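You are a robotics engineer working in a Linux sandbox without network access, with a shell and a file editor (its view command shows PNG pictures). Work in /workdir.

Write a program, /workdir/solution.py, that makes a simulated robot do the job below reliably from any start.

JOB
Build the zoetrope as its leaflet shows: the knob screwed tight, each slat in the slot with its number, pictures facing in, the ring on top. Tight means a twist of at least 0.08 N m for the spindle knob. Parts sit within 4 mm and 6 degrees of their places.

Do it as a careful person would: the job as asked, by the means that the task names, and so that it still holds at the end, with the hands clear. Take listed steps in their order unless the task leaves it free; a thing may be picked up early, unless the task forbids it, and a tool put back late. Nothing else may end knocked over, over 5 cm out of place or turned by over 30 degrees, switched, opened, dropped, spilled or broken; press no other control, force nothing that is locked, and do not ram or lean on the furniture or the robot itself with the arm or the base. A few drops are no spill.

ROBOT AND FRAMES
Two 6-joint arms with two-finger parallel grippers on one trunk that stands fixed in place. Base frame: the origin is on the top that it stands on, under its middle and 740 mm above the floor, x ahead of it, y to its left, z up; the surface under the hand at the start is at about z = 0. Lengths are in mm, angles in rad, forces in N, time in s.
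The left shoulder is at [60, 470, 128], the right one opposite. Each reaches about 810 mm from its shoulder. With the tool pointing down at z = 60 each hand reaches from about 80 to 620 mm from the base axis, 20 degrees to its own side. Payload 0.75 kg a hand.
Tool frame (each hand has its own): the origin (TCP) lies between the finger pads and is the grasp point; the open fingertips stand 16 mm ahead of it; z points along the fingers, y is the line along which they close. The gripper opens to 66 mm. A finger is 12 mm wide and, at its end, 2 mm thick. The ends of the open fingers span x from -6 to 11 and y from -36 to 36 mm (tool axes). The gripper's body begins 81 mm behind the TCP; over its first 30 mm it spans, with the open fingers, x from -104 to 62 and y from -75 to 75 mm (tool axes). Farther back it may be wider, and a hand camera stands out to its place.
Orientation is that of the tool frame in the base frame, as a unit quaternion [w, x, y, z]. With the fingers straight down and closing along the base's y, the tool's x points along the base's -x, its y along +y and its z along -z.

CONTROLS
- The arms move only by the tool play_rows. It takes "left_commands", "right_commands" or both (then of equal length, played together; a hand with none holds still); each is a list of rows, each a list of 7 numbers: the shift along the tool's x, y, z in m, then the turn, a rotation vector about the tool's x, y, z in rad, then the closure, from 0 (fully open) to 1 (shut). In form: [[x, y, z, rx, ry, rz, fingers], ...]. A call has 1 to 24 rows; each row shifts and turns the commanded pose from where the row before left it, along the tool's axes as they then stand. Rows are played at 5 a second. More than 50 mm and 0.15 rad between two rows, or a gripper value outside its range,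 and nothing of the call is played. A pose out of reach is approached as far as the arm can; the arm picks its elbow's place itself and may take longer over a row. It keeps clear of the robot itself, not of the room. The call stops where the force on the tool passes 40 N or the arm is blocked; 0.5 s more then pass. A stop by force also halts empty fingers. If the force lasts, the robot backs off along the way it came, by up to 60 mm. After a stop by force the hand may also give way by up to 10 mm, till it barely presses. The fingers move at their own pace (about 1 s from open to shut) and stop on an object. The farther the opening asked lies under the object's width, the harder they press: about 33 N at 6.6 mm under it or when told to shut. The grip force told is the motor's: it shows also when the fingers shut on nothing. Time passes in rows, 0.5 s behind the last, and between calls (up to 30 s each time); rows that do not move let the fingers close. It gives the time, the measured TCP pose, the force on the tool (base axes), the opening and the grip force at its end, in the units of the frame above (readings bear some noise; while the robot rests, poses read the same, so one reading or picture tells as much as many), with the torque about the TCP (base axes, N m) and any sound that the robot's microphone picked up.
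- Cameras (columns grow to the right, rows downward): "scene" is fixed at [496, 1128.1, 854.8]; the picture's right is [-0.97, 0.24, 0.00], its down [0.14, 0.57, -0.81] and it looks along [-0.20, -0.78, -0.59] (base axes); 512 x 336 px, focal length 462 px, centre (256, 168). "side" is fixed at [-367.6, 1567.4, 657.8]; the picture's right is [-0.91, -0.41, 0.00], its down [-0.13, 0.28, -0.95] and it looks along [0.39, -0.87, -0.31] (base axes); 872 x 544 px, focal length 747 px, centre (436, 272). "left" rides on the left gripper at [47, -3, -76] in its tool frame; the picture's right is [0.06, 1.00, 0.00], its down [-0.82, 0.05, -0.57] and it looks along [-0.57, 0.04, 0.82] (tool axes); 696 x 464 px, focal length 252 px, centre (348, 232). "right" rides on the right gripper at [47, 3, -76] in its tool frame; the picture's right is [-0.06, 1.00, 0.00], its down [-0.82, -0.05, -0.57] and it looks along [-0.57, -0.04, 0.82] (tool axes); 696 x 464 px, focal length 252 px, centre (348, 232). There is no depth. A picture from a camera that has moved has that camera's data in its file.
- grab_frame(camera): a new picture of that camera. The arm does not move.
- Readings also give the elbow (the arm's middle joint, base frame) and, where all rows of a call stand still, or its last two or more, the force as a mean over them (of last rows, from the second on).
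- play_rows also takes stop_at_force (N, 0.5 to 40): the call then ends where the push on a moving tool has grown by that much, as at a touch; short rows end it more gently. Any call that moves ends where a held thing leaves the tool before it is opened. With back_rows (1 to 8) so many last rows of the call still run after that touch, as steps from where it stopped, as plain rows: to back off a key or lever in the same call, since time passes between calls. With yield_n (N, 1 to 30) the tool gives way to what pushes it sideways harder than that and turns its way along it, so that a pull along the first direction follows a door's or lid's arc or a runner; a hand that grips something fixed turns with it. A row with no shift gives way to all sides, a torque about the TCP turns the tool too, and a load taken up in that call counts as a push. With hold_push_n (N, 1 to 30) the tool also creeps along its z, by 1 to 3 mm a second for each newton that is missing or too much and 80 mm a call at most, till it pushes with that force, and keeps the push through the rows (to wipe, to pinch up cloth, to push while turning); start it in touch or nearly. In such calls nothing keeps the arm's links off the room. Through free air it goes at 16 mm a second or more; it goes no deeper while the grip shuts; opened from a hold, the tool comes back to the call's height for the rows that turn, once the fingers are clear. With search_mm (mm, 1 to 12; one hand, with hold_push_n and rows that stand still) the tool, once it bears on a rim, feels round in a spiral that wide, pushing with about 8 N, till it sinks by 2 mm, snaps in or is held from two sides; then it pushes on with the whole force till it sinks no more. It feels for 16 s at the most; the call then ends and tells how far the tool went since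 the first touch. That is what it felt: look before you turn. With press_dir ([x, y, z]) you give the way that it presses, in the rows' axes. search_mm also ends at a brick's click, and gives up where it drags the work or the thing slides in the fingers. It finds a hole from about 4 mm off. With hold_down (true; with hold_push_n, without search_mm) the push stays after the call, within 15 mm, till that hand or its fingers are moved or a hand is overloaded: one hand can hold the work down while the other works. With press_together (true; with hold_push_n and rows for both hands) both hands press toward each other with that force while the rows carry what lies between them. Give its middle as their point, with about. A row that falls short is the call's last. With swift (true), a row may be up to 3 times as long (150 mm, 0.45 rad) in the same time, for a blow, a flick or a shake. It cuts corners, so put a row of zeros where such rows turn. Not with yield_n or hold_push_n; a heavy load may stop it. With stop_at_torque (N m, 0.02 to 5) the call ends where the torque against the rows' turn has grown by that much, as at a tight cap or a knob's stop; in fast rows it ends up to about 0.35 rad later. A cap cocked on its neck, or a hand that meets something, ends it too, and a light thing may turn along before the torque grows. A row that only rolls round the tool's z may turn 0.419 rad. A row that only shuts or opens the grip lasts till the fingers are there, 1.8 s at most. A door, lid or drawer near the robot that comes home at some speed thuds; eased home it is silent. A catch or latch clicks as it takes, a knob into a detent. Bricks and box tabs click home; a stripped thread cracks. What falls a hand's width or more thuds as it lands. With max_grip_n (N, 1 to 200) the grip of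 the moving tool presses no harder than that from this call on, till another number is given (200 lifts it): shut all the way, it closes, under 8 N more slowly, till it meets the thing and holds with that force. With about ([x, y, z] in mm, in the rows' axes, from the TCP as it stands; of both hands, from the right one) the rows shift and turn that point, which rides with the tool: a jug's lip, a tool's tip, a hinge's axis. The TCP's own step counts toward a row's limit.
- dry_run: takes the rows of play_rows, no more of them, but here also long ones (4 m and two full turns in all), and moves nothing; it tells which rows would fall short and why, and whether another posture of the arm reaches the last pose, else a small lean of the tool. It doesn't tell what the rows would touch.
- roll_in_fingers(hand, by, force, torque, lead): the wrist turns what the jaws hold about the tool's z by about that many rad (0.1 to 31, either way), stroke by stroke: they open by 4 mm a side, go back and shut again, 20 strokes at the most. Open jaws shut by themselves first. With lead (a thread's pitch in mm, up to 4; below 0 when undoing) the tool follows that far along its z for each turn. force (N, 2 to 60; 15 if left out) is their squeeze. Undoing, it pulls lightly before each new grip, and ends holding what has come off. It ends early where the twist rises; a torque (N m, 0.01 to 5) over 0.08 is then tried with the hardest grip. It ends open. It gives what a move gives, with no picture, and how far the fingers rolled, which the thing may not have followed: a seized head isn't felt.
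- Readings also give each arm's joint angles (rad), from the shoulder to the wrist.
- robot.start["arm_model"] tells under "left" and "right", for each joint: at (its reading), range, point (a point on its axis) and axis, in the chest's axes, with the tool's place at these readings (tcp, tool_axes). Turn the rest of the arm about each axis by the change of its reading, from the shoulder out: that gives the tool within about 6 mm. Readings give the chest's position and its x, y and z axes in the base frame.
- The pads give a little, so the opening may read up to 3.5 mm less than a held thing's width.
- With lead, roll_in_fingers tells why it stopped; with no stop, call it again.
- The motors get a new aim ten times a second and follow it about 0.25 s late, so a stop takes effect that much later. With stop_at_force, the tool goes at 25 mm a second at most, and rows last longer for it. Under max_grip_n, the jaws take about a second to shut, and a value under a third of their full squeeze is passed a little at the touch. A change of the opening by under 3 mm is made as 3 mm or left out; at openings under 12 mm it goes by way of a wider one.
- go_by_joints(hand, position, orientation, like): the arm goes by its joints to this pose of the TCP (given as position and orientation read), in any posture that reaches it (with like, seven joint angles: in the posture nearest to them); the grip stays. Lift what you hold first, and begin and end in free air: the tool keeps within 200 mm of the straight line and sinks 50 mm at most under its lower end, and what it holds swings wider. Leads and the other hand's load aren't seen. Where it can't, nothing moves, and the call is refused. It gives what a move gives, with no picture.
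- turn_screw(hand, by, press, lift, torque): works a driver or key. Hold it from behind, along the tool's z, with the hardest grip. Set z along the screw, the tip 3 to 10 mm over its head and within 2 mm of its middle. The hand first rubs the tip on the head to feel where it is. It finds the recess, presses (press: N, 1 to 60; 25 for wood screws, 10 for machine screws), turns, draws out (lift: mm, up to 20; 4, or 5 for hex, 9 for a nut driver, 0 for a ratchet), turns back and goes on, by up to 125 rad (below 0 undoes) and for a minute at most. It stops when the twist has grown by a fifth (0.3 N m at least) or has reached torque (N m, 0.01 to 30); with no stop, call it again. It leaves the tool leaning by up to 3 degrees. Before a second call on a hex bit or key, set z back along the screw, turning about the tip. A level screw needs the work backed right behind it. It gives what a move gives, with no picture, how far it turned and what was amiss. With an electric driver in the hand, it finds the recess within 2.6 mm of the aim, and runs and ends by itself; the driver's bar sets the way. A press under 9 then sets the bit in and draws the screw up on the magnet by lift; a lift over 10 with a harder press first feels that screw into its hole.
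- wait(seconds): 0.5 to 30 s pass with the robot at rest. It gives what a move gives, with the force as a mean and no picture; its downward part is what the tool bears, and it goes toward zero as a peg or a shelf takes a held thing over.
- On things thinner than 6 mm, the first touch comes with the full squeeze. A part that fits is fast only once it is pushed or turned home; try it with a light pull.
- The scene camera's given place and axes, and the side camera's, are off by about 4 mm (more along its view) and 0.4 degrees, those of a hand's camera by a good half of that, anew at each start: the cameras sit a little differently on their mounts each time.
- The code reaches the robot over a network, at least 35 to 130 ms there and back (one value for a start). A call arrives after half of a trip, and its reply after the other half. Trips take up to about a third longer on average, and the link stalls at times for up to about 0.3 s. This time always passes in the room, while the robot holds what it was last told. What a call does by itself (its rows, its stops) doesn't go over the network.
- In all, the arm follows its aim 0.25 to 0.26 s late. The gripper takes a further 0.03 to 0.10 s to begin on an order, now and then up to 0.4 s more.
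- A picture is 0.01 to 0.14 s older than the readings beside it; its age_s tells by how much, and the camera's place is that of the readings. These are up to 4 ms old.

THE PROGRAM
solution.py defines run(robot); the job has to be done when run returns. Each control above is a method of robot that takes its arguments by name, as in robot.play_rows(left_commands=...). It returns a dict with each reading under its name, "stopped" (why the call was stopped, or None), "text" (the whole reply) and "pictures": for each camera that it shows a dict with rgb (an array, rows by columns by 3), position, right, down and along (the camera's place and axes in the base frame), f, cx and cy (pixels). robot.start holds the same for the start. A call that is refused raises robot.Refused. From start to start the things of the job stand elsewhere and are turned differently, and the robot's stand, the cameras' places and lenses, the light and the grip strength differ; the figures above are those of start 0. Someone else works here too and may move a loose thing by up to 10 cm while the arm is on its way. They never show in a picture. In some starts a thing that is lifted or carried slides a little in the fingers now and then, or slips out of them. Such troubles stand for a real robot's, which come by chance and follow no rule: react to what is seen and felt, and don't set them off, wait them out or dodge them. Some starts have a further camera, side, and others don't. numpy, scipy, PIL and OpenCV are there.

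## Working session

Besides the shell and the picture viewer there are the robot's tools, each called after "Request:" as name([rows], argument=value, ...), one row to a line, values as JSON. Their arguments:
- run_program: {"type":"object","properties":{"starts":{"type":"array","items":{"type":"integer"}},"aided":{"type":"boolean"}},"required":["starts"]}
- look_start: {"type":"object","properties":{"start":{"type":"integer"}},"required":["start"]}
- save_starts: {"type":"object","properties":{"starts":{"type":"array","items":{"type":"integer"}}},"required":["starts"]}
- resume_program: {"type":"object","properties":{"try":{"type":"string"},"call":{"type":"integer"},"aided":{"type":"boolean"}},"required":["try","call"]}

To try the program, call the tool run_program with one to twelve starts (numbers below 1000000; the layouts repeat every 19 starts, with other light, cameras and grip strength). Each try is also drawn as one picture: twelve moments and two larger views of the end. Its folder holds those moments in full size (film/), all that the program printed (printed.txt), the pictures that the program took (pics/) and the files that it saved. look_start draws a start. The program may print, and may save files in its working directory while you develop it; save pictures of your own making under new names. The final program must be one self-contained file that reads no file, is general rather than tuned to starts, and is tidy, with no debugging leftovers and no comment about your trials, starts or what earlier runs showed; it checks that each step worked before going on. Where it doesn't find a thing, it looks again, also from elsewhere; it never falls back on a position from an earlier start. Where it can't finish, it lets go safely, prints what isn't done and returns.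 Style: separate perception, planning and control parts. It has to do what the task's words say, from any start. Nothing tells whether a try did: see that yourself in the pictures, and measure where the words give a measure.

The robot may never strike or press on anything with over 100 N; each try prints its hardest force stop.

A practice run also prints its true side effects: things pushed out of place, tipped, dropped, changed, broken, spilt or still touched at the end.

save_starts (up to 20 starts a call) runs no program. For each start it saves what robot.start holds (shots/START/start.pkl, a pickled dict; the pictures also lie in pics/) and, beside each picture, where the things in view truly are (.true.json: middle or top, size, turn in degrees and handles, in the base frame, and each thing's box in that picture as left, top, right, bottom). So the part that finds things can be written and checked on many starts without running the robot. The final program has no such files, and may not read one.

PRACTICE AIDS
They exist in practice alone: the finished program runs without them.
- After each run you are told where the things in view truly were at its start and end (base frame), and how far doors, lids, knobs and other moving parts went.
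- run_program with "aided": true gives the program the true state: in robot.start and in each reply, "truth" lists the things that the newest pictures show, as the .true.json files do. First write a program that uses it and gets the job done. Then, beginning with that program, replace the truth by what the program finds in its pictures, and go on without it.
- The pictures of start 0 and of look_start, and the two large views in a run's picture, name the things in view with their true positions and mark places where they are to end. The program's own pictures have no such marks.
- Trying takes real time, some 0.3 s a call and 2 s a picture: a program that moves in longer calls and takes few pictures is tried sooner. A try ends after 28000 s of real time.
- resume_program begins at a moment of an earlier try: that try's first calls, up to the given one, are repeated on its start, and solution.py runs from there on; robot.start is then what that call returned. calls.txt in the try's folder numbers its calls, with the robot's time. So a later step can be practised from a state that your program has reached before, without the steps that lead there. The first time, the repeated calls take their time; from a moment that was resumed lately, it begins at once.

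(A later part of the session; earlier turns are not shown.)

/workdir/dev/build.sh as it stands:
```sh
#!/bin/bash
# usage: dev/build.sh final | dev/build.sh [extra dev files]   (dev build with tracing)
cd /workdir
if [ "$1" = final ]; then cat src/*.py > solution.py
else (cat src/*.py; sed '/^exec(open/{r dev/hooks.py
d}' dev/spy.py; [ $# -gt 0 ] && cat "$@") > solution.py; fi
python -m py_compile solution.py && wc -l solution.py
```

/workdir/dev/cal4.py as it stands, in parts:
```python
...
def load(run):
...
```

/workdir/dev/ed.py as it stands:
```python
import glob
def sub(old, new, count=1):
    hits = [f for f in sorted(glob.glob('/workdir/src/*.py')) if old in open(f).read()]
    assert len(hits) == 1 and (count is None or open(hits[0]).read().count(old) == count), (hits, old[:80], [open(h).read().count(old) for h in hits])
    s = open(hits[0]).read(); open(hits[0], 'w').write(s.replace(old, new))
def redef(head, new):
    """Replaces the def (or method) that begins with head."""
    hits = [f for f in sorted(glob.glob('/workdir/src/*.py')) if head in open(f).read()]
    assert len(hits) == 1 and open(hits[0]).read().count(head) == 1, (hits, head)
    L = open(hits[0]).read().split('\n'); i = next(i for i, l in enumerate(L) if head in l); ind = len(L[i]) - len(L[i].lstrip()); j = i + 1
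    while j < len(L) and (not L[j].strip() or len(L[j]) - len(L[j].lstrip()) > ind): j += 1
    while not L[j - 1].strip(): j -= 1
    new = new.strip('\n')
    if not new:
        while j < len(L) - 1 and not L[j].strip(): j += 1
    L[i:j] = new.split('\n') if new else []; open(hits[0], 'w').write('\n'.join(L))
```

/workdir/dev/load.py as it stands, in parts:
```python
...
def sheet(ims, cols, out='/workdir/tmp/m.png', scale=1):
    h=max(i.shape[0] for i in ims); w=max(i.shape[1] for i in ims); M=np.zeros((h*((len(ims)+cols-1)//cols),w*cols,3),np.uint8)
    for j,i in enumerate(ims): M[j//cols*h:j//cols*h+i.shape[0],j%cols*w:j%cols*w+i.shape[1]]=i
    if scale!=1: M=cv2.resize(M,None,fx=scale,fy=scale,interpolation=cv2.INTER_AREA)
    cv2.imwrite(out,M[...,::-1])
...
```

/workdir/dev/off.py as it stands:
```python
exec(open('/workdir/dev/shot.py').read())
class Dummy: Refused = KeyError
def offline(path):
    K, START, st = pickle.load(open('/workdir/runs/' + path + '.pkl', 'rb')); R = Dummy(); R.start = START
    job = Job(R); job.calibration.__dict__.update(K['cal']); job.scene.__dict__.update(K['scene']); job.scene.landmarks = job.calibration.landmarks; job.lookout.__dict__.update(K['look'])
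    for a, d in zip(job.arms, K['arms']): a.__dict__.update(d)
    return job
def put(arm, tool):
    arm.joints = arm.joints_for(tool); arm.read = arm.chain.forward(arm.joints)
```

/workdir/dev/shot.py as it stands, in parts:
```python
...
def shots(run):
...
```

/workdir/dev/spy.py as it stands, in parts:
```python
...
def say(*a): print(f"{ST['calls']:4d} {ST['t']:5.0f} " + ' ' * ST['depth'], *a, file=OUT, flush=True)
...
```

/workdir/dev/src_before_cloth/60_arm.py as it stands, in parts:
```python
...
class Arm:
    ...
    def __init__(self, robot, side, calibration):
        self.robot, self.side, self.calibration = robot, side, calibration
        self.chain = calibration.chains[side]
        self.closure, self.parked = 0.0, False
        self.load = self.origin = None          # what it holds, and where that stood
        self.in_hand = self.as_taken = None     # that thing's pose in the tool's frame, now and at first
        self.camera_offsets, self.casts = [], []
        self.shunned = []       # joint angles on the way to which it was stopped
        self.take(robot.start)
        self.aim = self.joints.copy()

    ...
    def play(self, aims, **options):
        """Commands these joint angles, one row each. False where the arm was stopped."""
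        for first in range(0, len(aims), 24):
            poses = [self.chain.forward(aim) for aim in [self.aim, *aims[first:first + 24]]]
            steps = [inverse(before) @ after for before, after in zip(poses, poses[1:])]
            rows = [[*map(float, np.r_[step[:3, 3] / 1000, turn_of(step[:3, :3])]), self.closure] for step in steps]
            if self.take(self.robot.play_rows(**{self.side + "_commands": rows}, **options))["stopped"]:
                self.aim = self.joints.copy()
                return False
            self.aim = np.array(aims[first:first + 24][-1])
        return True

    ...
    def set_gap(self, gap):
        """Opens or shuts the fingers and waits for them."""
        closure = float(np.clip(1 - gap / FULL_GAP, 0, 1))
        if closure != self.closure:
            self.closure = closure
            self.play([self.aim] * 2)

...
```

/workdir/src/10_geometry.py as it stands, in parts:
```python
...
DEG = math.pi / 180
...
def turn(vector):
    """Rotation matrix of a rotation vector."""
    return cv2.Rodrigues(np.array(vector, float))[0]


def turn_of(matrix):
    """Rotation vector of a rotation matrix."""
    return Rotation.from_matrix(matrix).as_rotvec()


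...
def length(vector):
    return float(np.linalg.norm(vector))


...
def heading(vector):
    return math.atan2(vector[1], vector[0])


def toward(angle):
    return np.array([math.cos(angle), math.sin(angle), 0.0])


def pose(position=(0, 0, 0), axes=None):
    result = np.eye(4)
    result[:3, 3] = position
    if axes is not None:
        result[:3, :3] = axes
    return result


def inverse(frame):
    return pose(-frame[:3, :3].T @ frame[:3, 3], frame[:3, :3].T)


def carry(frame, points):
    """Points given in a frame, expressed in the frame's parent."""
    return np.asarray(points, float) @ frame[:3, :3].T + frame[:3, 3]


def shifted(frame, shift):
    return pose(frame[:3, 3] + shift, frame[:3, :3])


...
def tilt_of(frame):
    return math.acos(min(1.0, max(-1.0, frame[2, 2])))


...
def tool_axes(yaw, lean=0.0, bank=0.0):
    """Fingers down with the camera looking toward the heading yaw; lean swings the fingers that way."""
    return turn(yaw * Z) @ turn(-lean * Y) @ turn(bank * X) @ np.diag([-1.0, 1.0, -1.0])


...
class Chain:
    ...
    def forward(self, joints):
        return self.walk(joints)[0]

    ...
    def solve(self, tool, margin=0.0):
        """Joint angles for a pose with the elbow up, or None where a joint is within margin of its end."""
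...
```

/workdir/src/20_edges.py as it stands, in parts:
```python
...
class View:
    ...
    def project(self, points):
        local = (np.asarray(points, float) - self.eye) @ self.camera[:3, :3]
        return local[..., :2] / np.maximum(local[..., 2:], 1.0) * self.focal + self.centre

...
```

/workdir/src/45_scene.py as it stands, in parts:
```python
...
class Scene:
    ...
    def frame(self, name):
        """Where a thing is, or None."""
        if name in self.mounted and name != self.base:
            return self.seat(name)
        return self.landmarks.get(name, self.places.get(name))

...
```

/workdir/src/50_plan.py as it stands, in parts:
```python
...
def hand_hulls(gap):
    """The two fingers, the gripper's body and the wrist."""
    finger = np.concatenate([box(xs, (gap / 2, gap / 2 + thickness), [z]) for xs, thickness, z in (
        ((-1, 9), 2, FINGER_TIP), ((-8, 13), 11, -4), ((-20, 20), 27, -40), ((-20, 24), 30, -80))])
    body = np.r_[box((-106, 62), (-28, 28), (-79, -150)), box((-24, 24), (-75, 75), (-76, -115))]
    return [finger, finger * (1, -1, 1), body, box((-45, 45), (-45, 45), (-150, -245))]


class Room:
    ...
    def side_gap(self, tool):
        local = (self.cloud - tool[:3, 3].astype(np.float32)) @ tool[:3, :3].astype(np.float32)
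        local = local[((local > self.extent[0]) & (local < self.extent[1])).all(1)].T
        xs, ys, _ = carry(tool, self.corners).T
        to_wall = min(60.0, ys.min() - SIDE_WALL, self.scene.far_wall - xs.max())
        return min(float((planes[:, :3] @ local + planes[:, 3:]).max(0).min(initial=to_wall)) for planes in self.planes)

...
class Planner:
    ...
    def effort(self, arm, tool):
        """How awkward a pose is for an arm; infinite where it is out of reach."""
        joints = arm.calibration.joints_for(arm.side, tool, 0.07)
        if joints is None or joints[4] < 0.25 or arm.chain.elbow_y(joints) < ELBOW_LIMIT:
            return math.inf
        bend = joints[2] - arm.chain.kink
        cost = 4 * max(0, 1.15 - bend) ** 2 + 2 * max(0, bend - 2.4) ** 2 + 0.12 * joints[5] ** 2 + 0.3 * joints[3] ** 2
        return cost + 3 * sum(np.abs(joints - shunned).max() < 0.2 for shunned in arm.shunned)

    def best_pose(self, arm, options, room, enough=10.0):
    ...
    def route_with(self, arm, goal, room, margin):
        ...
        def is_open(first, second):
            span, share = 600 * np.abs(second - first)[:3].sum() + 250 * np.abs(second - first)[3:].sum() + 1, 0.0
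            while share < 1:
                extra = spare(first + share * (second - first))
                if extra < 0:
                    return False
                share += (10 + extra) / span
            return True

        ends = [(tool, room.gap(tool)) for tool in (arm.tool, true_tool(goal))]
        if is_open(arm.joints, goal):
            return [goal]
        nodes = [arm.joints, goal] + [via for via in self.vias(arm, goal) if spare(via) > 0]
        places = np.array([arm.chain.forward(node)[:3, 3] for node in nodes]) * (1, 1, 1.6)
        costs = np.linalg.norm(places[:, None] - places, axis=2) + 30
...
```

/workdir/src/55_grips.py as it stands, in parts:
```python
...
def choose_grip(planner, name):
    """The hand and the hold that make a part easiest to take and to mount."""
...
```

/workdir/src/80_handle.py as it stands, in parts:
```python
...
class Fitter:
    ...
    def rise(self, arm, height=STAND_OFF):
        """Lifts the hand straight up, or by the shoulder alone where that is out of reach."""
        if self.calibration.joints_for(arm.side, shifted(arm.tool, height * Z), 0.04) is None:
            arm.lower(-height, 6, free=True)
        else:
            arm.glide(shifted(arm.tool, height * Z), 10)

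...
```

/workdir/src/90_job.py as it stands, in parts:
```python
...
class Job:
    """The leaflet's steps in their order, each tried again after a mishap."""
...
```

View /workdir/tmp/m.png

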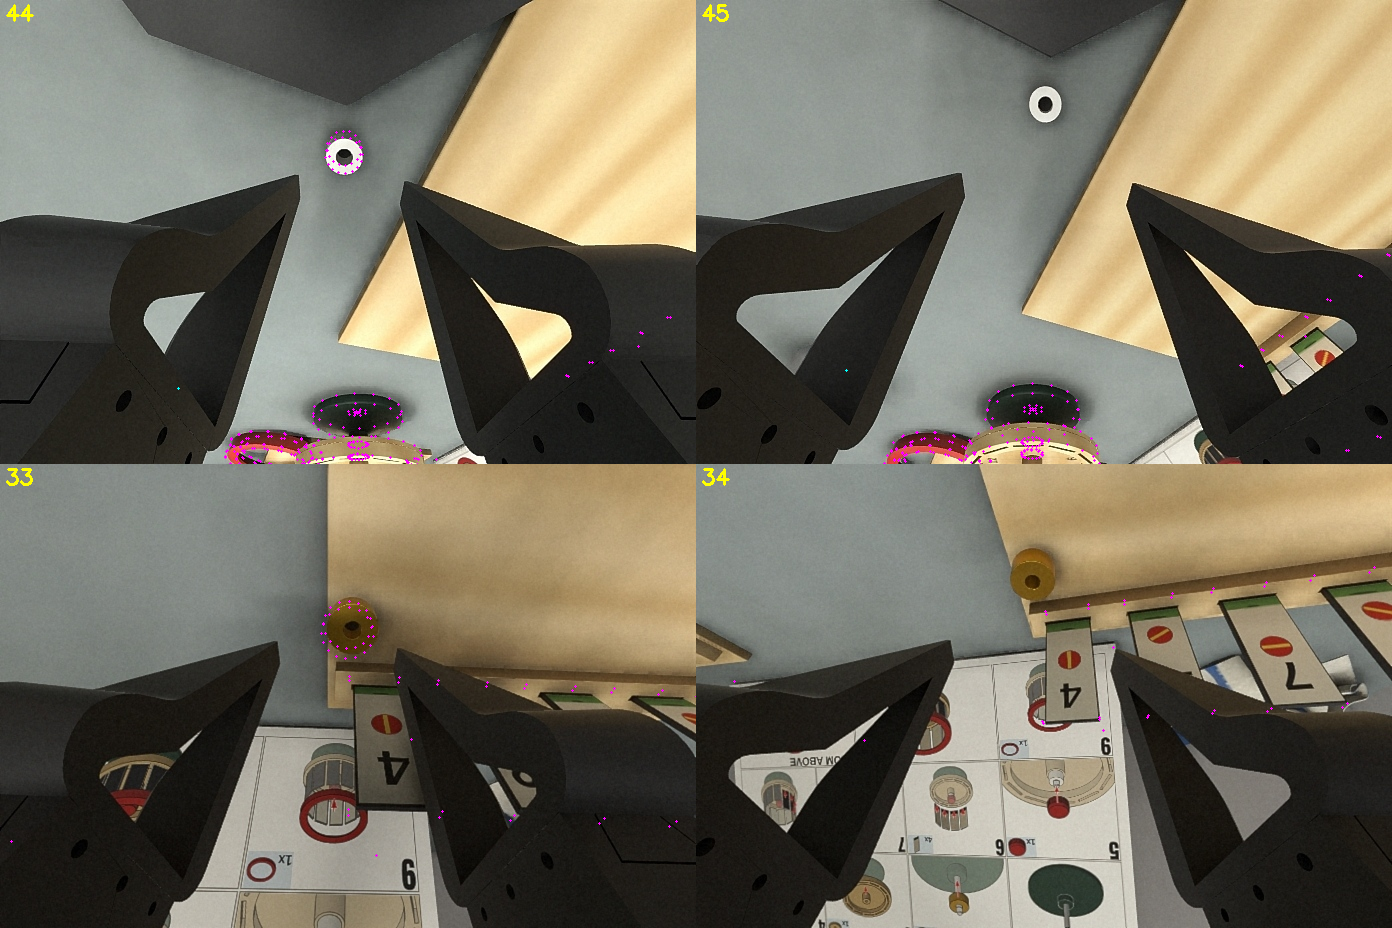

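```bash
cd /workdir && grep -E "choose_grip (spacer|bearing)|close_on" runs/025_start94/out.txt runs/023_start56/out.txt | head -8 | cut -c1-200; ls runs/033_start16 runs/033_start16/v runs/032_start16/v; ls dev; cat runs/*/moves.txt | python -c "
import sys,re
import numpy as np
J=[[float(x) for x in re.search(r' j \[(.*?)\]',l).group(1).split(',')] for l in sys.stdin if ' j [' in l]
J=np.array(J); print(np.sort(J[:,3])[::-1][[0,100,200,300,400,600,1000]], J.min(0), J.max(0))"
```

```text
runs/025_start94/out.txt:  73   119    close_on L -> True gap 7.8 off [ 0.1  0.3 -0.1  0.3 -0.7  1.1]
runs/025_start94/out.txt:  90   143    choose_grip bearing -> (L,[ 3.4  0.9 17.5]^180.0>-165,48.00) tool [478.2 200.   26.4]^0.3>15
runs/025_start94/out.txt:  98   153    close_on L -> True gap 24.4 off [ 0.2 -0.1  0.1 -0.5  0.1 -0.2]
runs/025_start94/out.txt: 121   184    close_on L -> True gap 22.5 off [-0.4 -0.1 -0.   1.1  1.6 -1. ]
runs/025_start94/out.txt: 152   231    choose_grip spacer -> (L,[ 2.5 -2.5 17.5]^180.0>135,41.00) tool [393.5 132.9  17.3]^0.1>-45
runs/025_start94/out.txt: 162   245    close_on L -> True gap 17.9 off [-0.4  0.1  0.3  1.1  0.2  0.1]
runs/025_start94/out.txt: 185   277    close_on R -> True gap 26.5 off [ 0.2 -0.2  0.1 -0.6  0.2 -1. ]
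runs/025_start94/out.txt: 201   302    close_on R -> True gap 26.0 off [-0.1 -0.2  0.3  0.7 -1.1  0.5]
runs/032_start16/v:
1.jpg
10.jpg
11.jpg
12.jpg
13.jpg
14.jpg
2.jpg
3.jpg
4.jpg
5.jpg
6.jpg
7.jpg
8.jpg
9.jpg

runs/033_start16:
calls.txt
film
film.png
hand.pkl
k_end.pkl
moves.txt
out.txt
pics
printed.txt
shots.pkl
solution.py
v

runs/033_start16/v:
1.jpg
10.jpg
11.jpg
12.jpg
13.jpg
14.jpg
15.jpg
16.jpg
17.jpg
18.jpg
19.jpg
2.jpg
20.jpg
21.jpg
22.jpg
23.jpg
24.jpg
25.jpg
26.jpg
27.jpg
28.jpg
29.jpg
3.jpg
30.jpg
31.jpg
32.jpg
33.jpg
34.jpg
35.jpg
36.jpg
4.jpg
5.jpg
6.jpg
7.jpg
8.jpg
9.jpg
base0.py
boards.py
build.sh
cal1.py
cal2.py
cal3.py
cal4.py
e1.py
e10.py
e11.py
e12.py
e13.py
e14.py
e15.py
e16.py
e17.py
e18.py
e2.py
e3.py
e4.py
e5.py
e6.py
e7.py
e8.py
e9.py
ed.py
heap.py
hooks.py
kin0.py
lay.py
load.py
log0.py
mont.py
moved.py
off.py
shot.py
slide.py
spy.py
src_before_cloth
srv.py
sum.sh
t.py
t1.py
t2.py
vis0.py
x0.py
[2.805 2.798 2.697 2.606 2.555 2.473 2.351] [-2.046 -0.862  0.     0.267 -1.063  0.258 -2.634] [1.85  0.965 0.    2.805 1.47  2.04  2.679]
```

```bash
cd /workdir && cat dev/e18.py; python - <<'EOF'
exec(open('/workdir/dev/shot.py').read())
H = pickle.load(open('runs/033_start16/hand.pkl','rb')); print(type(H), len(H), [type(x) for x in H[0]] if isinstance(H, list) else H.keys())
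EOF
```

```text
def build(self):
    L, R = self.arms
    for side in SIDES: self.lookout.calibrate_mount(side, self.robot.start["pictures"][side])
    self.lookout.survey(); self.lookout.study(R, 'disc')
    self.mover.park(R); self.mover.park(L)
    R.follow([R.joints_for(pose((300, -330, 300), tool_axes(90 * DEG, 20 * DEG)))])
    R.follow([R.joints_for(pose((300, -150, 290), tool_axes(90 * DEG, 75 * DEG)))])
    out = []
    for yaw in (-180, -157, -135, -112, -90, -67, -45, -22, 0, 22, 45, 67):
        L.follow([L.joints_for(pose((300, 130, 190), tool_axes(yaw * DEG)))])
        v = R.look(); out.append((v.id, L.tool, L.gap))
    pickle.dump(out, open('hand.pkl', 'wb'))
Job.build = build
Job.withdraw = lambda self: None
<class 'list'> 12 [<class 'int'>, <class 'numpy.ndarray'>, <class 'float'>]
```

```bash
cd /workdir && cat > tmp/a.py <<'EOF'
exec(open('/workdir/dev/shot.py').read())
H = pickle.load(open('runs/033_start16/hand.pkl','rb')); g = shots('033_start16'); ims = []
for k in (0, 8, 2, 10):
    i, T, gap = H[k]; v = g(i)
    K = 3
    im = cv2.resize((255*(v.rgb/255)**0.5).astype(np.uint8), None, fx=K, fy=K, interpolation=cv2.INTER_CUBIC)
    for hull, col in zip(hand_hulls(gap)[:3], ((0,255,255),(255,0,255),(255,255,0))):
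        p = (v.project(carry(T, hull)) + .5) * K
        cv2.polylines(im, [cv2.convexHull(p.astype(np.int32))], True, col, 1)
    c = (v.project(carry(T, (0,0,-50))) * K).astype(int)
    im = cv2.copyMakeBorder(im, 400, 400, 400, 400, 0)[c[1]+400-240:c[1]+400+240, c[0]+400-370:c[0]+400+370]
    ims.append(im)
sheet(ims, 2)
EOF
python tmp/a.py
```

```text
(no output)
```

View /workdir/tmp/m.png

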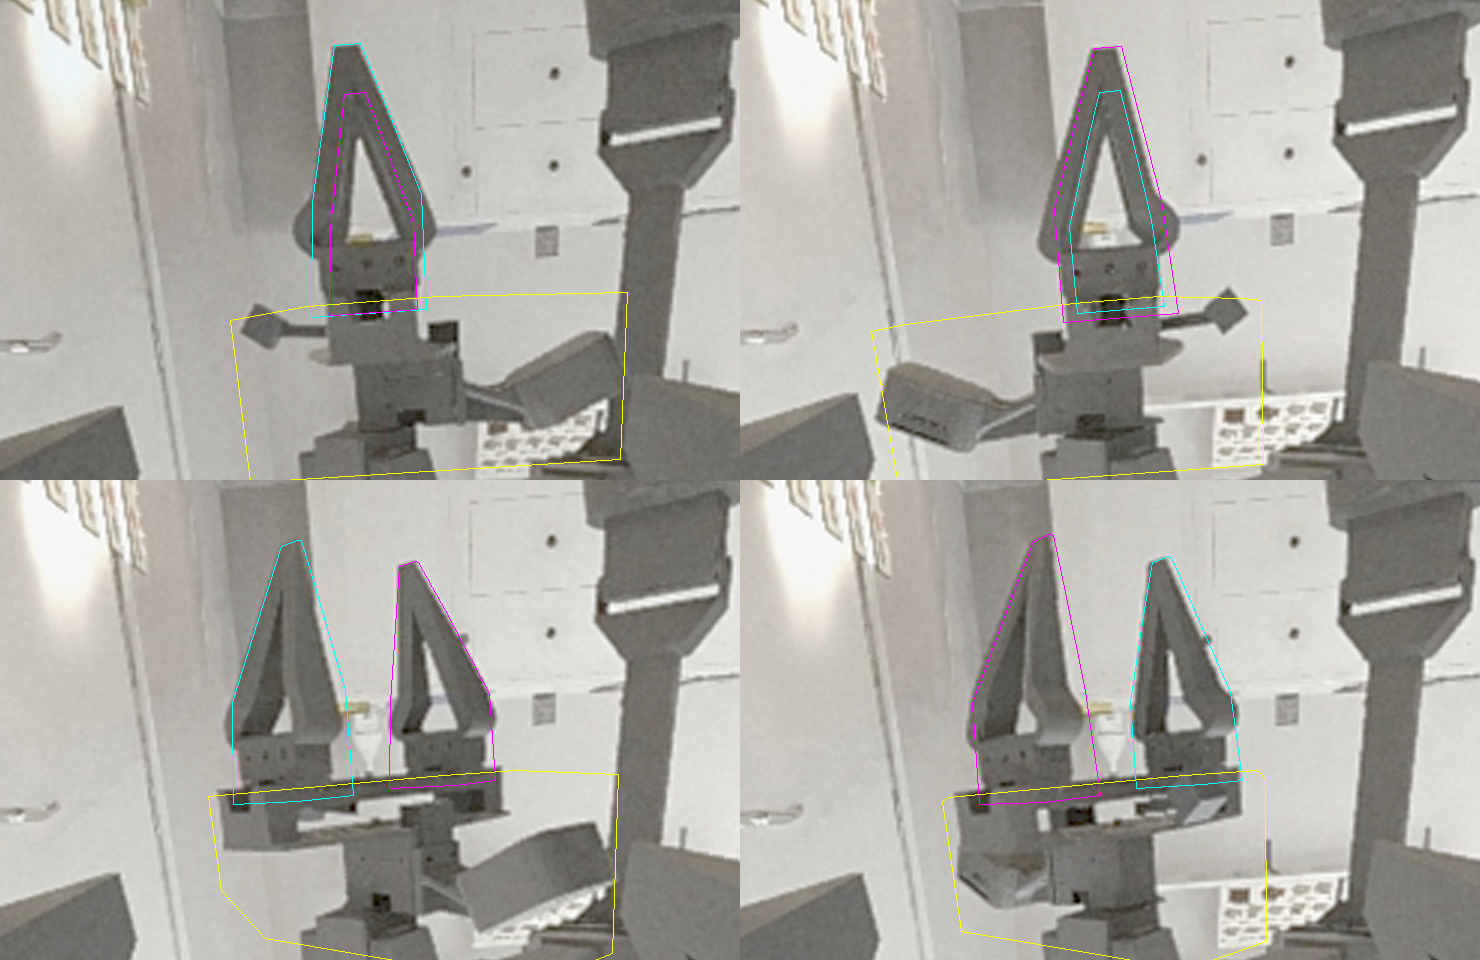

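```bash
cd /workdir && cat > dev/e19.py <<'EOF'
def build(self):
    L, R = self.arms
    for arm, j0 in ((L, 1.25), (R, 0.0)):
        for r, z, lean, yaw in itertools.product((110, 130, 150, 170, 190, 220), (18, 63), (0, 30, -25), (0, 1.57, 2.9)):
            h = -j0
            tool = pose(arm.chain.shoulder * (1, 1, 0) + r * toward(h) + z * Z, tool_axes(h + yaw, 0) if lean == 0 else turn(h * Z) @ turn(-lean * DEG * Y) @ tool_axes(yaw, 0))
            j = arm.chain.solve(tool)
            if j is None or j[2] < 2.45: continue
            step = inverse(arm.chain.forward(arm.aim)) @ tool
            rep = self.robot.dry_run(**{arm.side + '_commands': [[*map(float, np.r_[step[:3, 3] / 1000, turn_of(step[:3, :3])]), 0.0]]})
            say(arm.side, r, z, lean, yaw, np.round(j, 2).tolist(), rep['text'][:260].replace('\n', ' '))
Job.build = build
Job.withdraw = lambda self: None
EOF
dev/build.sh dev/e19.py
```

```text
2856 solution.py
```

Request:
run_program(starts=[109], aided=true)

```text
start 109: the program ran to its end; ended at 22 s after 162 calls; force stops 0; side effects: none; picture: runs/036_start109/film.png
truly, at the start (base frame, mm): zoetrope foot middle [237.0, 59.0, 47.0], turned -105.0 degrees; brass bearing middle [123.0, 290.0, 6.0], turned 29.0 degrees; slotted disc middle [261.0, 269.0, 22.0], turned -90.0 degrees; white spacer middle [109.0, 345.0, 6.0], turned -127.0 degrees; picture slat middle [395.0, -256.0, 52.0], turned -89.0 degrees; picture slat middle [411.0, 366.0, 52.0], turned -90.0 degrees; picture slat middle [398.0, -418.0, 52.0], turned -89.0 degrees; picture slat middle [411.0, 204.0, 52.0], turned -90.0 degrees; picture slat middle [411.0, 474.0, 52.0], turned -90.0 degrees; picture slat middle [394.0, -202.0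, 52.0], turned -89.0 degrees; picture slat middle [411.0, 312.0, 52.0], turned -90.0 degrees; picture slat middle [397.0, -364.0, 52.0], turned -89.0 degrees; picture slat middle [411.0, 420.0, 52.0], turned -90.0 degrees; picture slat middle [393.0, -148.0, 52.0], turned -89.0 degrees; picture slat middle [396.0, -310.0, 52.0], turned -89.0 degrees; picture slat middle [411.0, 258.0, 52.0], turned -90.0 degrees
truly, at the end (base frame, mm): zoetrope foot middle [237.0, 59.0, 47.0], turned -105.0 degrees; brass bearing middle [123.0, 290.0, 6.0], turned 29.0 degrees; slotted disc middle [261.0, 269.0, 22.0], turned -90.0 degrees; white spacer middle [109.0, 345.0, 6.0], turned -127.0 degrees; picture slat middle [395.0, -256.0, 52.0], turned -89.0 degrees; picture slat middle [411.0, 366.0, 52.0], turned -90.0 degrees; picture slat middle [398.0, -418.0, 52.0], turned -89.0 degrees; picture slat middle [411.0, 204.0, 52.0], turned -90.0 degrees; picture slat middle [411.0, 474.0, 52.0], turned -90.0 degrees; picture slat middle [394.0, -202.0, 52.0], turned -89.0 degrees; picture slat middle [411.0, 312.0, 52.0], turned -90.0 degrees; picture slat middle [397.0, -364.0, 52.0], turned -89.0 degrees; picture slat middle [411.0, 420.0, 52.0], turned -90.0 degrees; picture slat middle [393.0, -148.0, 52.0], turned -89.0 degrees; picture slat middle [396.0, -310.0, 52.0], turned -89.0 degrees; picture slat middle [411.0, 258.0, 52.0], turned -90.0 degrees
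The zoetrope is built.
```

```bash
cd /workdir && head -3 runs/036_start109/out.txt | cut -c1-420; grep left runs/036_start109/out.txt | sed 's/^ *[0-9]* *[0-9]* *//' | cut -c1-200 | head -90
```

```text
   1     0  left 110 18 0 0 [1.25, -0.6, 2.87, -0.0, 0.88, -0.0] left hand would fall short: row 1 (row 1: the arm would meet the robot's body; short by 37.0 mm and 0.122 rad; no clear posture reaches the last pose from here)
   2     0  left 110 18 0 1.57 [1.25, -0.6, 2.87, 0.0, 0.88, 1.57] left hand would fall short: row 1 (row 1: the arm would meet the robot's body; short by 86.0 mm and 0.087 rad; no clear posture reaches the last pose from here)
   3     0  left 110 18 0 2.9 [1.25, -0.6, 2.87, 0.0, 0.88, 2.9] left hand would fall short: row 1 (row 1: the arm would meet the robot's body; short by 80.0 mm and 0.384 rad; no clear posture reaches the last pose from here)
left 110 18 0 0 [1.25, -0.6, 2.87, -0.0, 0.88, -0.0] left hand would fall short: row 1 (row 1: the arm would meet the robot's body; short by 37.0 mm and 0.122 rad; no clear posture reaches the last po
left 110 18 0 1.57 [1.25, -0.6, 2.87, 0.0, 0.88, 1.57] left hand would fall short: row 1 (row 1: the arm would meet the robot's body; short by 86.0 mm and 0.087 rad; no clear posture reaches the last 
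left 110 18 0 2.9 [1.25, -0.6, 2.87, 0.0, 0.88, 2.9] left hand would fall short: row 1 (row 1: the arm would meet the robot's body; short by 80.0 mm and 0.384 rad; no clear posture reaches the last po
left 110 18 -25 0 [1.25, -0.17, 2.64, -0.0, 1.11, -0.0] left hand would fall short: row 1 (row 1: the arm would meet the robot's body; short by 16.0 mm and 0.052 rad; no clear posture reaches the last
left 110 18 -25 1.57 [1.25, -0.17, 2.64, 0.0, 1.11, 1.57] left hand would fall short: row 1 (row 1: the arm would meet the robot's body; short by 76.0 mm and 0.105 rad; no clear posture reaches the la
left 110 18 -25 2.9 [1.25, -0.17, 2.64, 0.0, 1.11, 2.9] left hand would fall short: row 1 (row 1: the arm would meet the robot's body; short by 36.0 mm and 0.175 rad; no clear posture reaches the last
left 110 63 0 0 [1.25, -0.76, 2.76, -0.0, 1.14, -0.0] left hand would fall short: row 1 (row 1: the arm would meet the robot's body; short by 21.0 mm and 0.087 rad; no clear posture reaches the last p
left 110 63 0 1.57 [1.25, -0.76, 2.76, 0.0, 1.14, 1.57] left hand would fall short: row 1 (row 1: the arm would meet the robot's body; short by 62.0 mm and 0.07 rad; no clear posture reaches the last 
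left 110 63 0 2.9 [1.25, -0.76, 2.76, 0.0, 1.14, 2.9] left hand would fall short: row 1 (row 1: the arm would meet the robot's body; short by 33.0 mm and 0.175 rad; no clear posture reaches the last p
left 110 63 30 0 [1.25, -1.44, 2.98, -0.0, 1.08, -0.0] left hand would fall short: row 1 (row 1: the arm would meet the robot's body; short by 33.0 mm and 0.14 rad; no clear posture reaches the last p
left 110 63 30 1.57 [1.25, -1.44, 2.98, 0.0, 1.08, 1.57] left hand would fall short: row 1 (row 1: the arm would meet the robot's body; short by 67.0 mm and 0.122 rad; no clear posture reaches the las
left 110 63 30 2.9 [1.25, -1.44, 2.98, 0.0, 1.08, 2.9] left hand would fall short: row 1 (row 1: the arm would meet the robot's body; short by 46.0 mm and 0.244 rad; no clear posture reaches the last 
left 110 63 -25 0 [1.25, -0.33, 2.57, -0.0, 1.33, -0.0] left hand would fall short: row 1 (row 1: the arm would meet the robot's body; short by 26.0 mm and 0.105 rad; no clear posture reaches the last
left 110 63 -25 1.57 [1.25, -0.33, 2.57, 0.0, 1.33, 1.57] left hand would fall short: row 1 (row 1: the arm would meet the robot's body; short by 47.0 mm and 0.07 rad; no clear posture reaches the las
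left 110 63 -25 2.9 [1.25, -0.33, 2.57, 0.0, 1.33, 2.9] left hand would fall short: row 1 (row 1: the arm would meet the robot's body; short by 22.0 mm and 0.122 rad; no clear posture reaches the last
left 130 18 0 0 [1.25, -0.5, 2.81, -0.0, 0.83, -0.0] left hand would fall short: row 1 (row 1: the arm would meet the robot's body; short by 11.0 mm and 0.035 rad; no clear posture reaches the last po
left 130 18 0 1.57 [1.25, -0.5, 2.81, 0.0, 0.83, 1.57] left hand would fall short: row 1 (row 1: the arm would meet the robot's body; short by 66.0 mm and 0.07 rad; no clear posture reaches the last p
left 130 18 0 2.9 [1.25, -0.5, 2.81, 0.0, 0.83, 2.9] left hand would fall short: row 1 (row 1: the arm would meet the robot's body; short by 40.0 mm and 0.192 rad; no clear posture reaches the last po
left 130 18 -25 0 [1.25, -0.11, 2.57, -0.0, 1.11, -0.0] every row is in reach
left 130 18 -25 1.57 [1.25, -0.11, 2.57, 0.0, 1.11, 1.57] left hand would fall short: row 1 (row 1: the arm would meet the robot's body; short by 34.0 mm and 0.052 rad; no clear posture reaches the la
left 130 18 -25 2.9 [1.25, -0.11, 2.57, 0.0, 1.11, 2.9] every row is in reach
left 130 63 0 0 [1.25, -0.65, 2.71, -0.0, 1.09, -0.0] every row is in reach
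left 130 63 0 1.57 [1.25, -0.65, 2.71, 0.0, 1.09, 1.57] left hand would fall short: row 1 (row 1: the arm would meet the robot's body; short by 37.0 mm and 0.035 rad; no clear posture reaches the last
left 130 63 0 2.9 [1.25, -0.65, 2.71, 0.0, 1.09, 2.9] every row is in reach
left 130 63 30 0 [1.25, -1.26, 2.97, -0.0, 0.91, -0.0] left hand would fall short: row 1 (row 1: the arm would meet the robot's body; short by 23.0 mm and 0.105 rad; no clear posture reaches the last 
left 130 63 30 1.57 [1.25, -1.26, 2.97, 0.0, 0.91, 1.57] left hand would fall short: row 1 (row 1: the arm would meet the robot's body; short by 51.0 mm and 0.105 rad; no clear posture reaches the las
left 130 63 30 2.9 [1.25, -1.26, 2.97, 0.0, 0.91, 2.9] left hand would fall short: row 1 (row 1: the arm would meet the robot's body; short by 40.0 mm and 0.209 rad; no clear posture reaches the last 
left 130 63 -25 0 [1.25, -0.26, 2.51, -0.0, 1.32, -0.0] every row is in reach
left 130 63 -25 1.57 [1.25, -0.26, 2.51, 0.0, 1.32, 1.57] left hand would fall short: row 1 (row 1: the arm would meet the robot's body; short by 31.0 mm and 0.052 rad; no clear posture reaches the la
left 130 63 -25 2.9 [1.25, -0.26, 2.51, 0.0, 1.32, 2.9] every row is in reach
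left 150 18 0 0 [1.25, -0.41, 2.75, -0.0, 0.8, -0.0] every row is in reach
left 150 18 0 1.57 [1.25, -0.41, 2.75, 0.0, 0.8, 1.57] left hand would fall short: row 1 (row 1: the arm would meet the robot's body; short by 33.0 mm and 0.035 rad; no clear posture reaches the last 
left 150 18 0 2.9 [1.25, -0.41, 2.75, 0.0, 0.8, 2.9] left hand would fall short: row 1 (row 1: the arm would meet the robot's body; short by 6.0 mm and 0.035 rad; no clear posture reaches the last pos
left 150 18 30 0 [1.25, -0.89, 3.07, -0.0, 0.43, -0.0] left hand would fall short: row 1 (row 1: the arm would meet the robot's body; short by 44.0 mm and 0.192 rad; no clear posture reaches the last 
left 150 18 30 1.57 [1.25, -0.89, 3.07, 0.0, 0.43, 1.57] left hand would fall short: row 1 (row 1: the arm would meet the robot's body; short by 74.0 mm and 0.14 rad; no clear posture reaches the last
left 150 18 30 2.9 [1.25, -0.89, 3.07, 0.0, 0.43, 2.9] left hand would fall short: row 1 (row 1: the arm would meet the robot's body; short by 64.0 mm and 0.332 rad; no clear posture reaches the last 
left 150 18 -25 0 [1.25, -0.05, 2.51, -0.0, 1.12, -0.0] every row is in reach
left 150 18 -25 1.57 [1.25, -0.05, 2.51, 0.0, 1.12, 1.57] every row is in reach
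left 150 18 -25 2.9 [1.25, -0.05, 2.51, 0.0, 1.12, 2.9] every row is in reach
left 150 63 0 0 [1.25, -0.56, 2.66, -0.0, 1.04, -0.0] every row is in reach
left 150 63 0 1.57 [1.25, -0.56, 2.66, 0.0, 1.04, 1.57] left hand would fall short: row 1 (row 1: the arm would meet the robot's body; short by 7.0 mm and 0.0 rad; no clear posture reaches the last po
left 150 63 0 2.9 [1.25, -0.56, 2.66, 0.0, 1.04, 2.9] every row is in reach
left 150 63 30 0 [1.25, -1.09, 2.94, -0.0, 0.76, -0.0] left hand would fall short: row 1 (row 1: the arm would meet the robot's body; short by 10.0 mm and 0.035 rad; no clear posture reaches the last 
left 150 63 30 1.57 [1.25, -1.09, 2.94, 0.0, 0.76, 1.57] left hand would fall short: row 1 (row 1: the arm would meet the robot's body; short by 36.0 mm and 0.07 rad; no clear posture reaches the last
left 150 63 30 2.9 [1.25, -1.09, 2.94, 0.0, 0.76, 2.9] left hand would fall short: row 1 (row 1: the arm would meet the robot's body; short by 35.0 mm and 0.192 rad; no clear posture reaches the last 
left 170 18 0 0 [1.25, -0.33, 2.69, -0.0, 0.78, -0.0] every row is in reach
left 170 18 0 1.57 [1.25, -0.33, 2.69, 0.0, 0.78, 1.57] every row is in reach
left 170 18 0 2.9 [1.25, -0.33, 2.69, 0.0, 0.78, 2.9] every row is in reach
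left 170 18 30 0 [1.25, -0.71, 3.03, -0.0, 0.3, -0.0] left hand would fall short: row 1 (row 1: the arm would meet the robot's body; short by 39.0 mm and 0.157 rad; no clear posture reaches the last p
left 170 18 30 1.57 [1.25, -0.71, 3.03, 0.0, 0.3, 1.57] left hand would fall short: row 1 (row 1: the arm would meet the robot's body; short by 51.0 mm and 0.087 rad; no clear posture reaches the last
left 170 18 30 2.9 [1.25, -0.71, 3.03, 0.0, 0.3, 2.9] left hand would fall short: row 1 (row 1: the arm would meet the robot's body; short by 43.0 mm and 0.227 rad; no clear posture reaches the last p
left 170 63 0 0 [1.25, -0.47, 2.61, -0.0, 1.01, -0.0] every row is in reach
left 170 63 0 1.57 [1.25, -0.47, 2.61, 0.0, 1.01, 1.57] every row is in reach
left 170 63 0 2.9 [1.25, -0.47, 2.61, 0.0, 1.01, 2.9] every row is in reach
left 170 63 30 0 [1.25, -0.93, 2.91, -0.0, 0.64, -0.0] every row is in reach
left 170 63 30 1.57 [1.25, -0.93, 2.91, 0.0, 0.64, 1.57] left hand would fall short: row 1 (row 1: the arm would meet the robot's body; short by 15.0 mm and 0.035 rad; no clear posture reaches the las
left 170 63 30 2.9 [1.25, -0.93, 2.91, 0.0, 0.64, 2.9] left hand would fall short: row 1 (row 1: the arm would meet the robot's body; short by 28.0 mm and 0.157 rad; no clear posture reaches the last 
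left 190 18 0 0 [1.25, -0.26, 2.63, -0.0, 0.77, -0.0] every row is in reach
left 190 18 0 1.57 [1.25, -0.26, 2.63, 0.0, 0.77, 1.57] every row is in reach
left 190 18 0 2.9 [1.25, -0.26, 2.63, 0.0, 0.77, 2.9] every row is in reach
left 190 18 30 0 [1.25, -0.57, 2.97, -0.0, 0.22, -0.0] left hand would fall short: row 1 (row 1: the arm would meet the robot's body; short by 30.0 mm and 0.122 rad; no clear posture reaches the last 
left 190 18 30 1.57 [1.25, -0.57, 2.97, 0.0, 0.21, 1.57] left hand would fall short: row 1 (row 1: the arm would meet the robot's body; short by 48.0 mm and 0.087 rad; no clear posture reaches the las
left 190 18 30 2.9 [1.25, -0.57, 2.97, 0.0, 0.21, 2.9] left hand would fall short: row 1 (row 1: the arm would meet the robot's body; short by 39.0 mm and 0.209 rad; no clear posture reaches the last 
left 190 63 0 0 [1.25, -0.39, 2.55, -0.0, 0.99, -0.0] every row is in reach
left 190 63 0 1.57 [1.25, -0.39, 2.55, 0.0, 0.99, 1.57] every row is in reach
left 190 63 0 2.9 [1.25, -0.39, 2.55, 0.0, 0.99, 2.9] every row is in reach
left 190 63 30 0 [1.25, -0.8, 2.87, -0.0, 0.54, -0.0] every row is in reach
left 190 63 30 1.57 [1.25, -0.8, 2.87, 0.0, 0.54, 1.57] left hand would fall short: row 1 (row 1: the arm would meet the robot's body; short by 3.0 mm and 0.0 rad; no clear posture reaches the last po
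left 190 63 30 2.9 [1.25, -0.8, 2.87, 0.0, 0.54, 2.9] left hand would fall short: row 1 (row 1: the arm would meet the robot's body; short by 15.0 mm and 0.087 rad; no clear posture reaches the last p
left 220 18 0 0 [1.25, -0.16, 2.53, -0.0, 0.77, -0.0] every row is in reach
left 220 18 0 1.57 [1.25, -0.16, 2.53, 0.0, 0.77, 1.57] every row is in reach
left 220 18 0 2.9 [1.25, -0.16, 2.53, 0.0, 0.77, 2.9] every row is in reach
left 220 18 30 0 [1.25, -0.41, 2.89, -0.0, 0.14, -0.0] every row is in reach
left 220 18 30 1.57 [1.25, -0.41, 2.89, 0.0, 0.14, 1.57] every row is in reach
left 220 18 30 2.9 [1.25, -0.41, 2.89, 0.0, 0.14, 2.9] left hand would fall short: row 1 (row 1: the arm would meet the robot's body; short by 39.0 mm and 0.209 rad; no clear posture reaches the last 
left 220 63 0 0 [1.25, -0.28, 2.46, -0.0, 0.97, -0.0] every row is in reach
left 220 63 0 1.57 [1.25, -0.28, 2.46, 0.0, 0.97, 1.57] every row is in reach
left 220 63 0 2.9 [1.25, -0.28, 2.46, 0.0, 0.97, 2.9] every row is in reach
left 220 63 30 0 [1.25, -0.62, 2.8, -0.0, 0.44, -0.0] every row is in reach
left 220 63 30 1.57 [1.25, -0.62, 2.8, 0.0, 0.44, 1.57] every row is in reach
left 220 63 30 2.9 [1.25, -0.62, 2.8, 0.0, 0.44, 2.9] every row is in reach
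```

```bash
cd /workdir && cat > tmp/e.py <<'EOF'
import sys; sys.path.insert(0,'dev')
from ed import *
sub('''((-20, 20), 27, -40), ((-20, 24), 30, -80))])''', '''((-30, 32), 31, -48), ((-30, 32), 31, -80))])''')
sub('''        return cost + 3 * sum(np.abs(joints - shunned).max() < 0.2 for shunned in arm.shunned)
''', '''        cramped = joints[2] > 2.65 or length((carry(tool, -100 * Z) - arm.chain.shoulder)[:2]) < 180
        return cost + 10 * cramped + 3 * sum(np.abs(joints - shunned).max() < 0.2 for shunned in arm.shunned)
''')
sub('''                return True
        arm.set_gap(gap)
        self.rise(arm)
        return False
''', '''                return True
        else:
            arm.shunned.append(arm.joints)
        arm.set_gap(gap)
        self.rise(arm)
        return False
''')
sub("# joint angles on the way to which it was stopped", "# joint angles at which, or on the way to which, it was stopped")
EOF
python tmp/e.py; grep -n "def hand_hulls" -A7 src/50_plan.py; cat > tmp/a.py <<'EOF'
exec(open('/workdir/dev/shot.py').read())
H = pickle.load(open('runs/033_start16/hand.pkl','rb')); g = shots('033_start16'); ims = []
for k in (0, 8, 4, 6):
    i, T, gap = H[k]; v = g(i)
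    K = 3
    im = cv2.resize((255*(v.rgb/255)**0.5).astype(np.uint8), None, fx=K, fy=K, interpolation=cv2.INTER_CUBIC)
    for hull, col in zip(hand_hulls(gap)[:3], ((0,255,255),(255,0,255),(255,255,0))):
        p = (v.project(carry(T, hull)) + .5) * K
        cv2.polylines(im, [cv2.convexHull(p.astype(np.int32))], True, col, 1)
    c = (v.project(carry(T, (0,0,-50))) * K).astype(int)
    im = cv2.copyMakeBorder(im, 400, 400, 400, 400, 0)[c[1]+400-240:c[1]+400+200, c[0]+400-270:c[0]+400+270]
    ims.append(im)
sheet(ims, 2)
EOF
python tmp/a.py
```

```text
35:def hand_hulls(gap):
36-    """The two fingers, the gripper's body and the wrist."""
37-    finger = np.concatenate([box(xs, (gap / 2, gap / 2 + thickness), [z]) for xs, thickness, z in (
38-        ((-1, 9), 2, FINGER_TIP), ((-8, 13), 11, -4), ((-30, 32), 31, -48), ((-30, 32), 31, -80))])
39-    body = np.r_[box((-106, 62), (-28, 28), (-79, -150)), box((-24, 24), (-75, 75), (-76, -115))]
40-    return [finger, finger * (1, -1, 1), body, box((-45, 45), (-45, 45), (-150, -245))]
41-
42-
```

View /workdir/tmp/m.png

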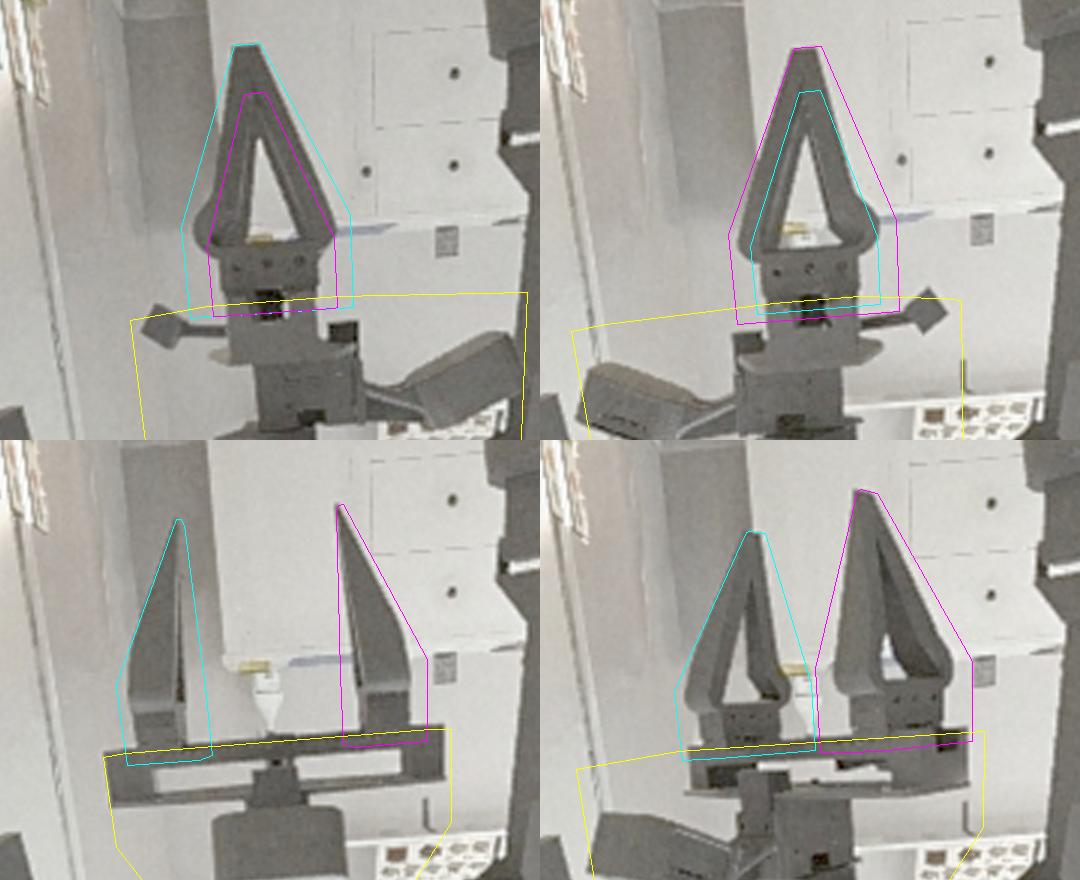

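```bash
cd /workdir && cat > tmp/e.py <<'EOF'
import sys; sys.path.insert(0,'dev')
from ed import *
sub('''((-30, 32), 31, -48), ((-30, 32), 31, -80))])''', '''((-29, 30), 29, -50), ((-29, 30), 30, -80))])''')
EOF
python tmp/e.py; cat > dev/grips.py <<'EOF'
exec(open('/workdir/dev/off.py').read())
RUNS = {0:'035_start95',1:'035_start96',2:'034_start97',3:'034_start98',4:'034_start99',5:'035_start100',6:'034_start101',7:'035_start102',8:'035_start103',9:'034_start47',10:'034_start105',11:'035_start106',12:'035_start107',13:'034_start108',14:'035_start109',15:'035_start91',16:'035_start111',17:'035_start112',18:'035_start113'}
for lay, run in RUNS.items():
    out = []
    for name in ('bearing', 'disc', 'spacer', 'knob', 'ring'):
        k = name if os.path.exists(f'/workdir/runs/{run}/k_{name}.pkl') else 'end'
        job = offline(f'{run}/k_{k}')
        try:
            g = choose_grip(job.planner, name); T = job.scene.frame(name) @ g.hold
            room = job.planner.room(g.arm, g.gap, [name], other_hand=False)
            out.append('%s %s y%4.0f l%2.0f e%.1f g%4.1f' % (name[:2], g.arm.side[0], heading(-T[:3, 0]) / DEG, 180 - tilt_of(T) / DEG, max(job.planner.effort(g.arm, shifted(T, h * Z)) for h in (0, 45)), room.side_gap(T)))
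        except Trouble as e: out.append(str(e))
    print('%2d' % lay, ' | '.join(out), flush=True)
EOF
python dev/grips.py
```

```text
 0 be l y  -0 l 0 e0.1 g 8.7 | di l y -73 l 7 e0.0 g60.0 | sp l y -45 l 0 e0.0 g25.4 | kn r y   0 l 0 e0.0 g37.6 | ri r y  45 l 0 e0.0 g50.8
 1 be l y -15 l 0 e0.0 g60.0 | di l y -19 l 0 e0.0 g60.0 | sp l y  -0 l 0 e0.0 g 8.2 | kn r y  15 l 0 e0.3 g19.5 | ri r y  30 l 0 e0.0 g60.0
 2 be l y -30 l 0 e0.0 g11.4 | di l y -82 l 6 e0.0 g60.0 | sp l y  -1 l35 e0.0 g35.5 | kn r y   0 l 0 e0.0 g 7.4 | ri r y  60 l 0 e0.0 g20.7
 3 be l y   0 l 0 e0.0 g28.7 | di l y-114 l 5 e0.0 g60.0 | sp l y   0 l20 e0.0 g37.2 | kn r y  -0 l 0 e0.0 g 5.3 | ri r y  30 l 0 e0.0 g33.4
 4 be l y -15 l20 e0.0 g19.0 | di l y -71 l 0 e0.0 g60.0 | sp l y -15 l 0 e0.0 g60.0 | kn r y  30 l 1 e0.0 g48.0 | ri r y  60 l 3 e0.0 g60.0
 5 be l y   0 l 0 e0.0 g31.3 | di l y   0 l 0 e0.0 g40.7 | sp l y -75 l 0 e0.0 g60.0 | kn r y  -0 l 1 e0.0 g 8.6 | ri r y  45 l 1 e0.0 g60.0
 6 be l y -15 l 0 e0.0 g44.4 | di l y-137 l 6 e0.2 g60.0 | sp l y -30 l 0 e0.0 g60.0 | kn r y  30 l 1 e0.0 g60.0 | ri r y  60 l 5 e0.0 g60.0
 7 be l y   0 l 0 e0.0 g60.0 | di l y  17 l 0 e0.1 g34.5 | sp l y  -0 l35 e0.0 g30.0 | kn r y-120 l19 e1.0 g 8.8 | ri r y  30 l 0 e0.0 g60.0
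 8 be l y  -0 l 0 e0.0 g29.9 | di l y  15 l 0 e0.1 g36.3 | sp l y -45 l 0 e0.0 g17.5 | kn r y  15 l 0 e0.0 g16.8 | ri r y  45 l 0 e0.0 g42.4
 9 be l y -45 l 0 e0.0 g18.8 | di l y -48 l 6 e0.0 g44.9 | sp l y -60 l 0 e0.0 g40.5 | kn r y  30 l 0 e0.0 g 9.6 | ri r y  45 l 0 e0.0 g60.0
10 be l y -75 l 0 e0.0 g11.2 | di l y -64 l 0 e0.0 g60.0 | sp l y -45 l 0 e0.0 g44.8 | kn r y   0 l 1 e0.0 g 5.9 | ri r y  45 l 0 e0.0 g60.0
11 be l y  15 l 0 e0.0 g 9.8 | di l y  11 l 0 e0.1 g35.4 | sp l y -60 l 0 e0.0 g14.6 | kn r y -60 l 0 e0.3 g10.7 | ri r y  45 l 0 e0.0 g60.0
12 be l y   0 l 0 e0.0 g 9.2 | di l y  21 l 6 e0.2 g60.0 | sp l y -15 l 0 e0.0 g60.0 | kn r y  15 l 1 e0.0 g60.0 | ri r y  45 l 0 e0.0 g60.0
13 be l y  15 l 0 e0.0 g60.0 | di l y   1 l 0 e0.0 g40.9 | sp l y  12 l55 e1.1 g58.5 | kn r y 120 l 1 e0.3 g 9.8 | ri r y  45 l 0 e0.0 g60.0
14 be l y -30 l 0 e0.1 g20.9 | di l y  16 l 0 e0.1 g35.2 | sp l y -75 l32 e0.0 g16.5 | kn r y  30 l 1 e0.0 g24.2 | ri r y  90 l 6 e0.0 g31.5
15 be l y 180 l 0 e0.8 g 7.5 | di l y -57 l 0 e0.0 g58.3 | sp l y -30 l 0 e0.0 g31.2 | kn r y  15 l 1 e0.0 g38.9 | ri r y  30 l 0 e0.0 g60.0
16 be l y -75 l 0 e0.0 g13.8 | di l y -45 l 0 e0.0 g60.0 | sp l y -15 l 0 e0.0 g60.0 | kn r y  15 l 0 e0.0 g 9.8 | ri r y  30 l 0 e0.0 g40.7
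17 be l y  90 l 0 e0.2 g60.0 | di l y -21 l 0 e0.0 g60.0 | sp l y -15 l20 e0.0 g26.0 | kn r y-120 l32 e0.9 g24.9 | ri r y  45 l 1 e0.0 g60.0
18 be l y-165 l 0 e0.6 g 7.5 | di l y  -4 l 6 e0.0 g50.7 | sp l y -45 l 0 e0.0 g55.1 | kn r y -60 l32 e1.3 g11.3 | ri r y  60 l 0 e0.0 g39.7
```

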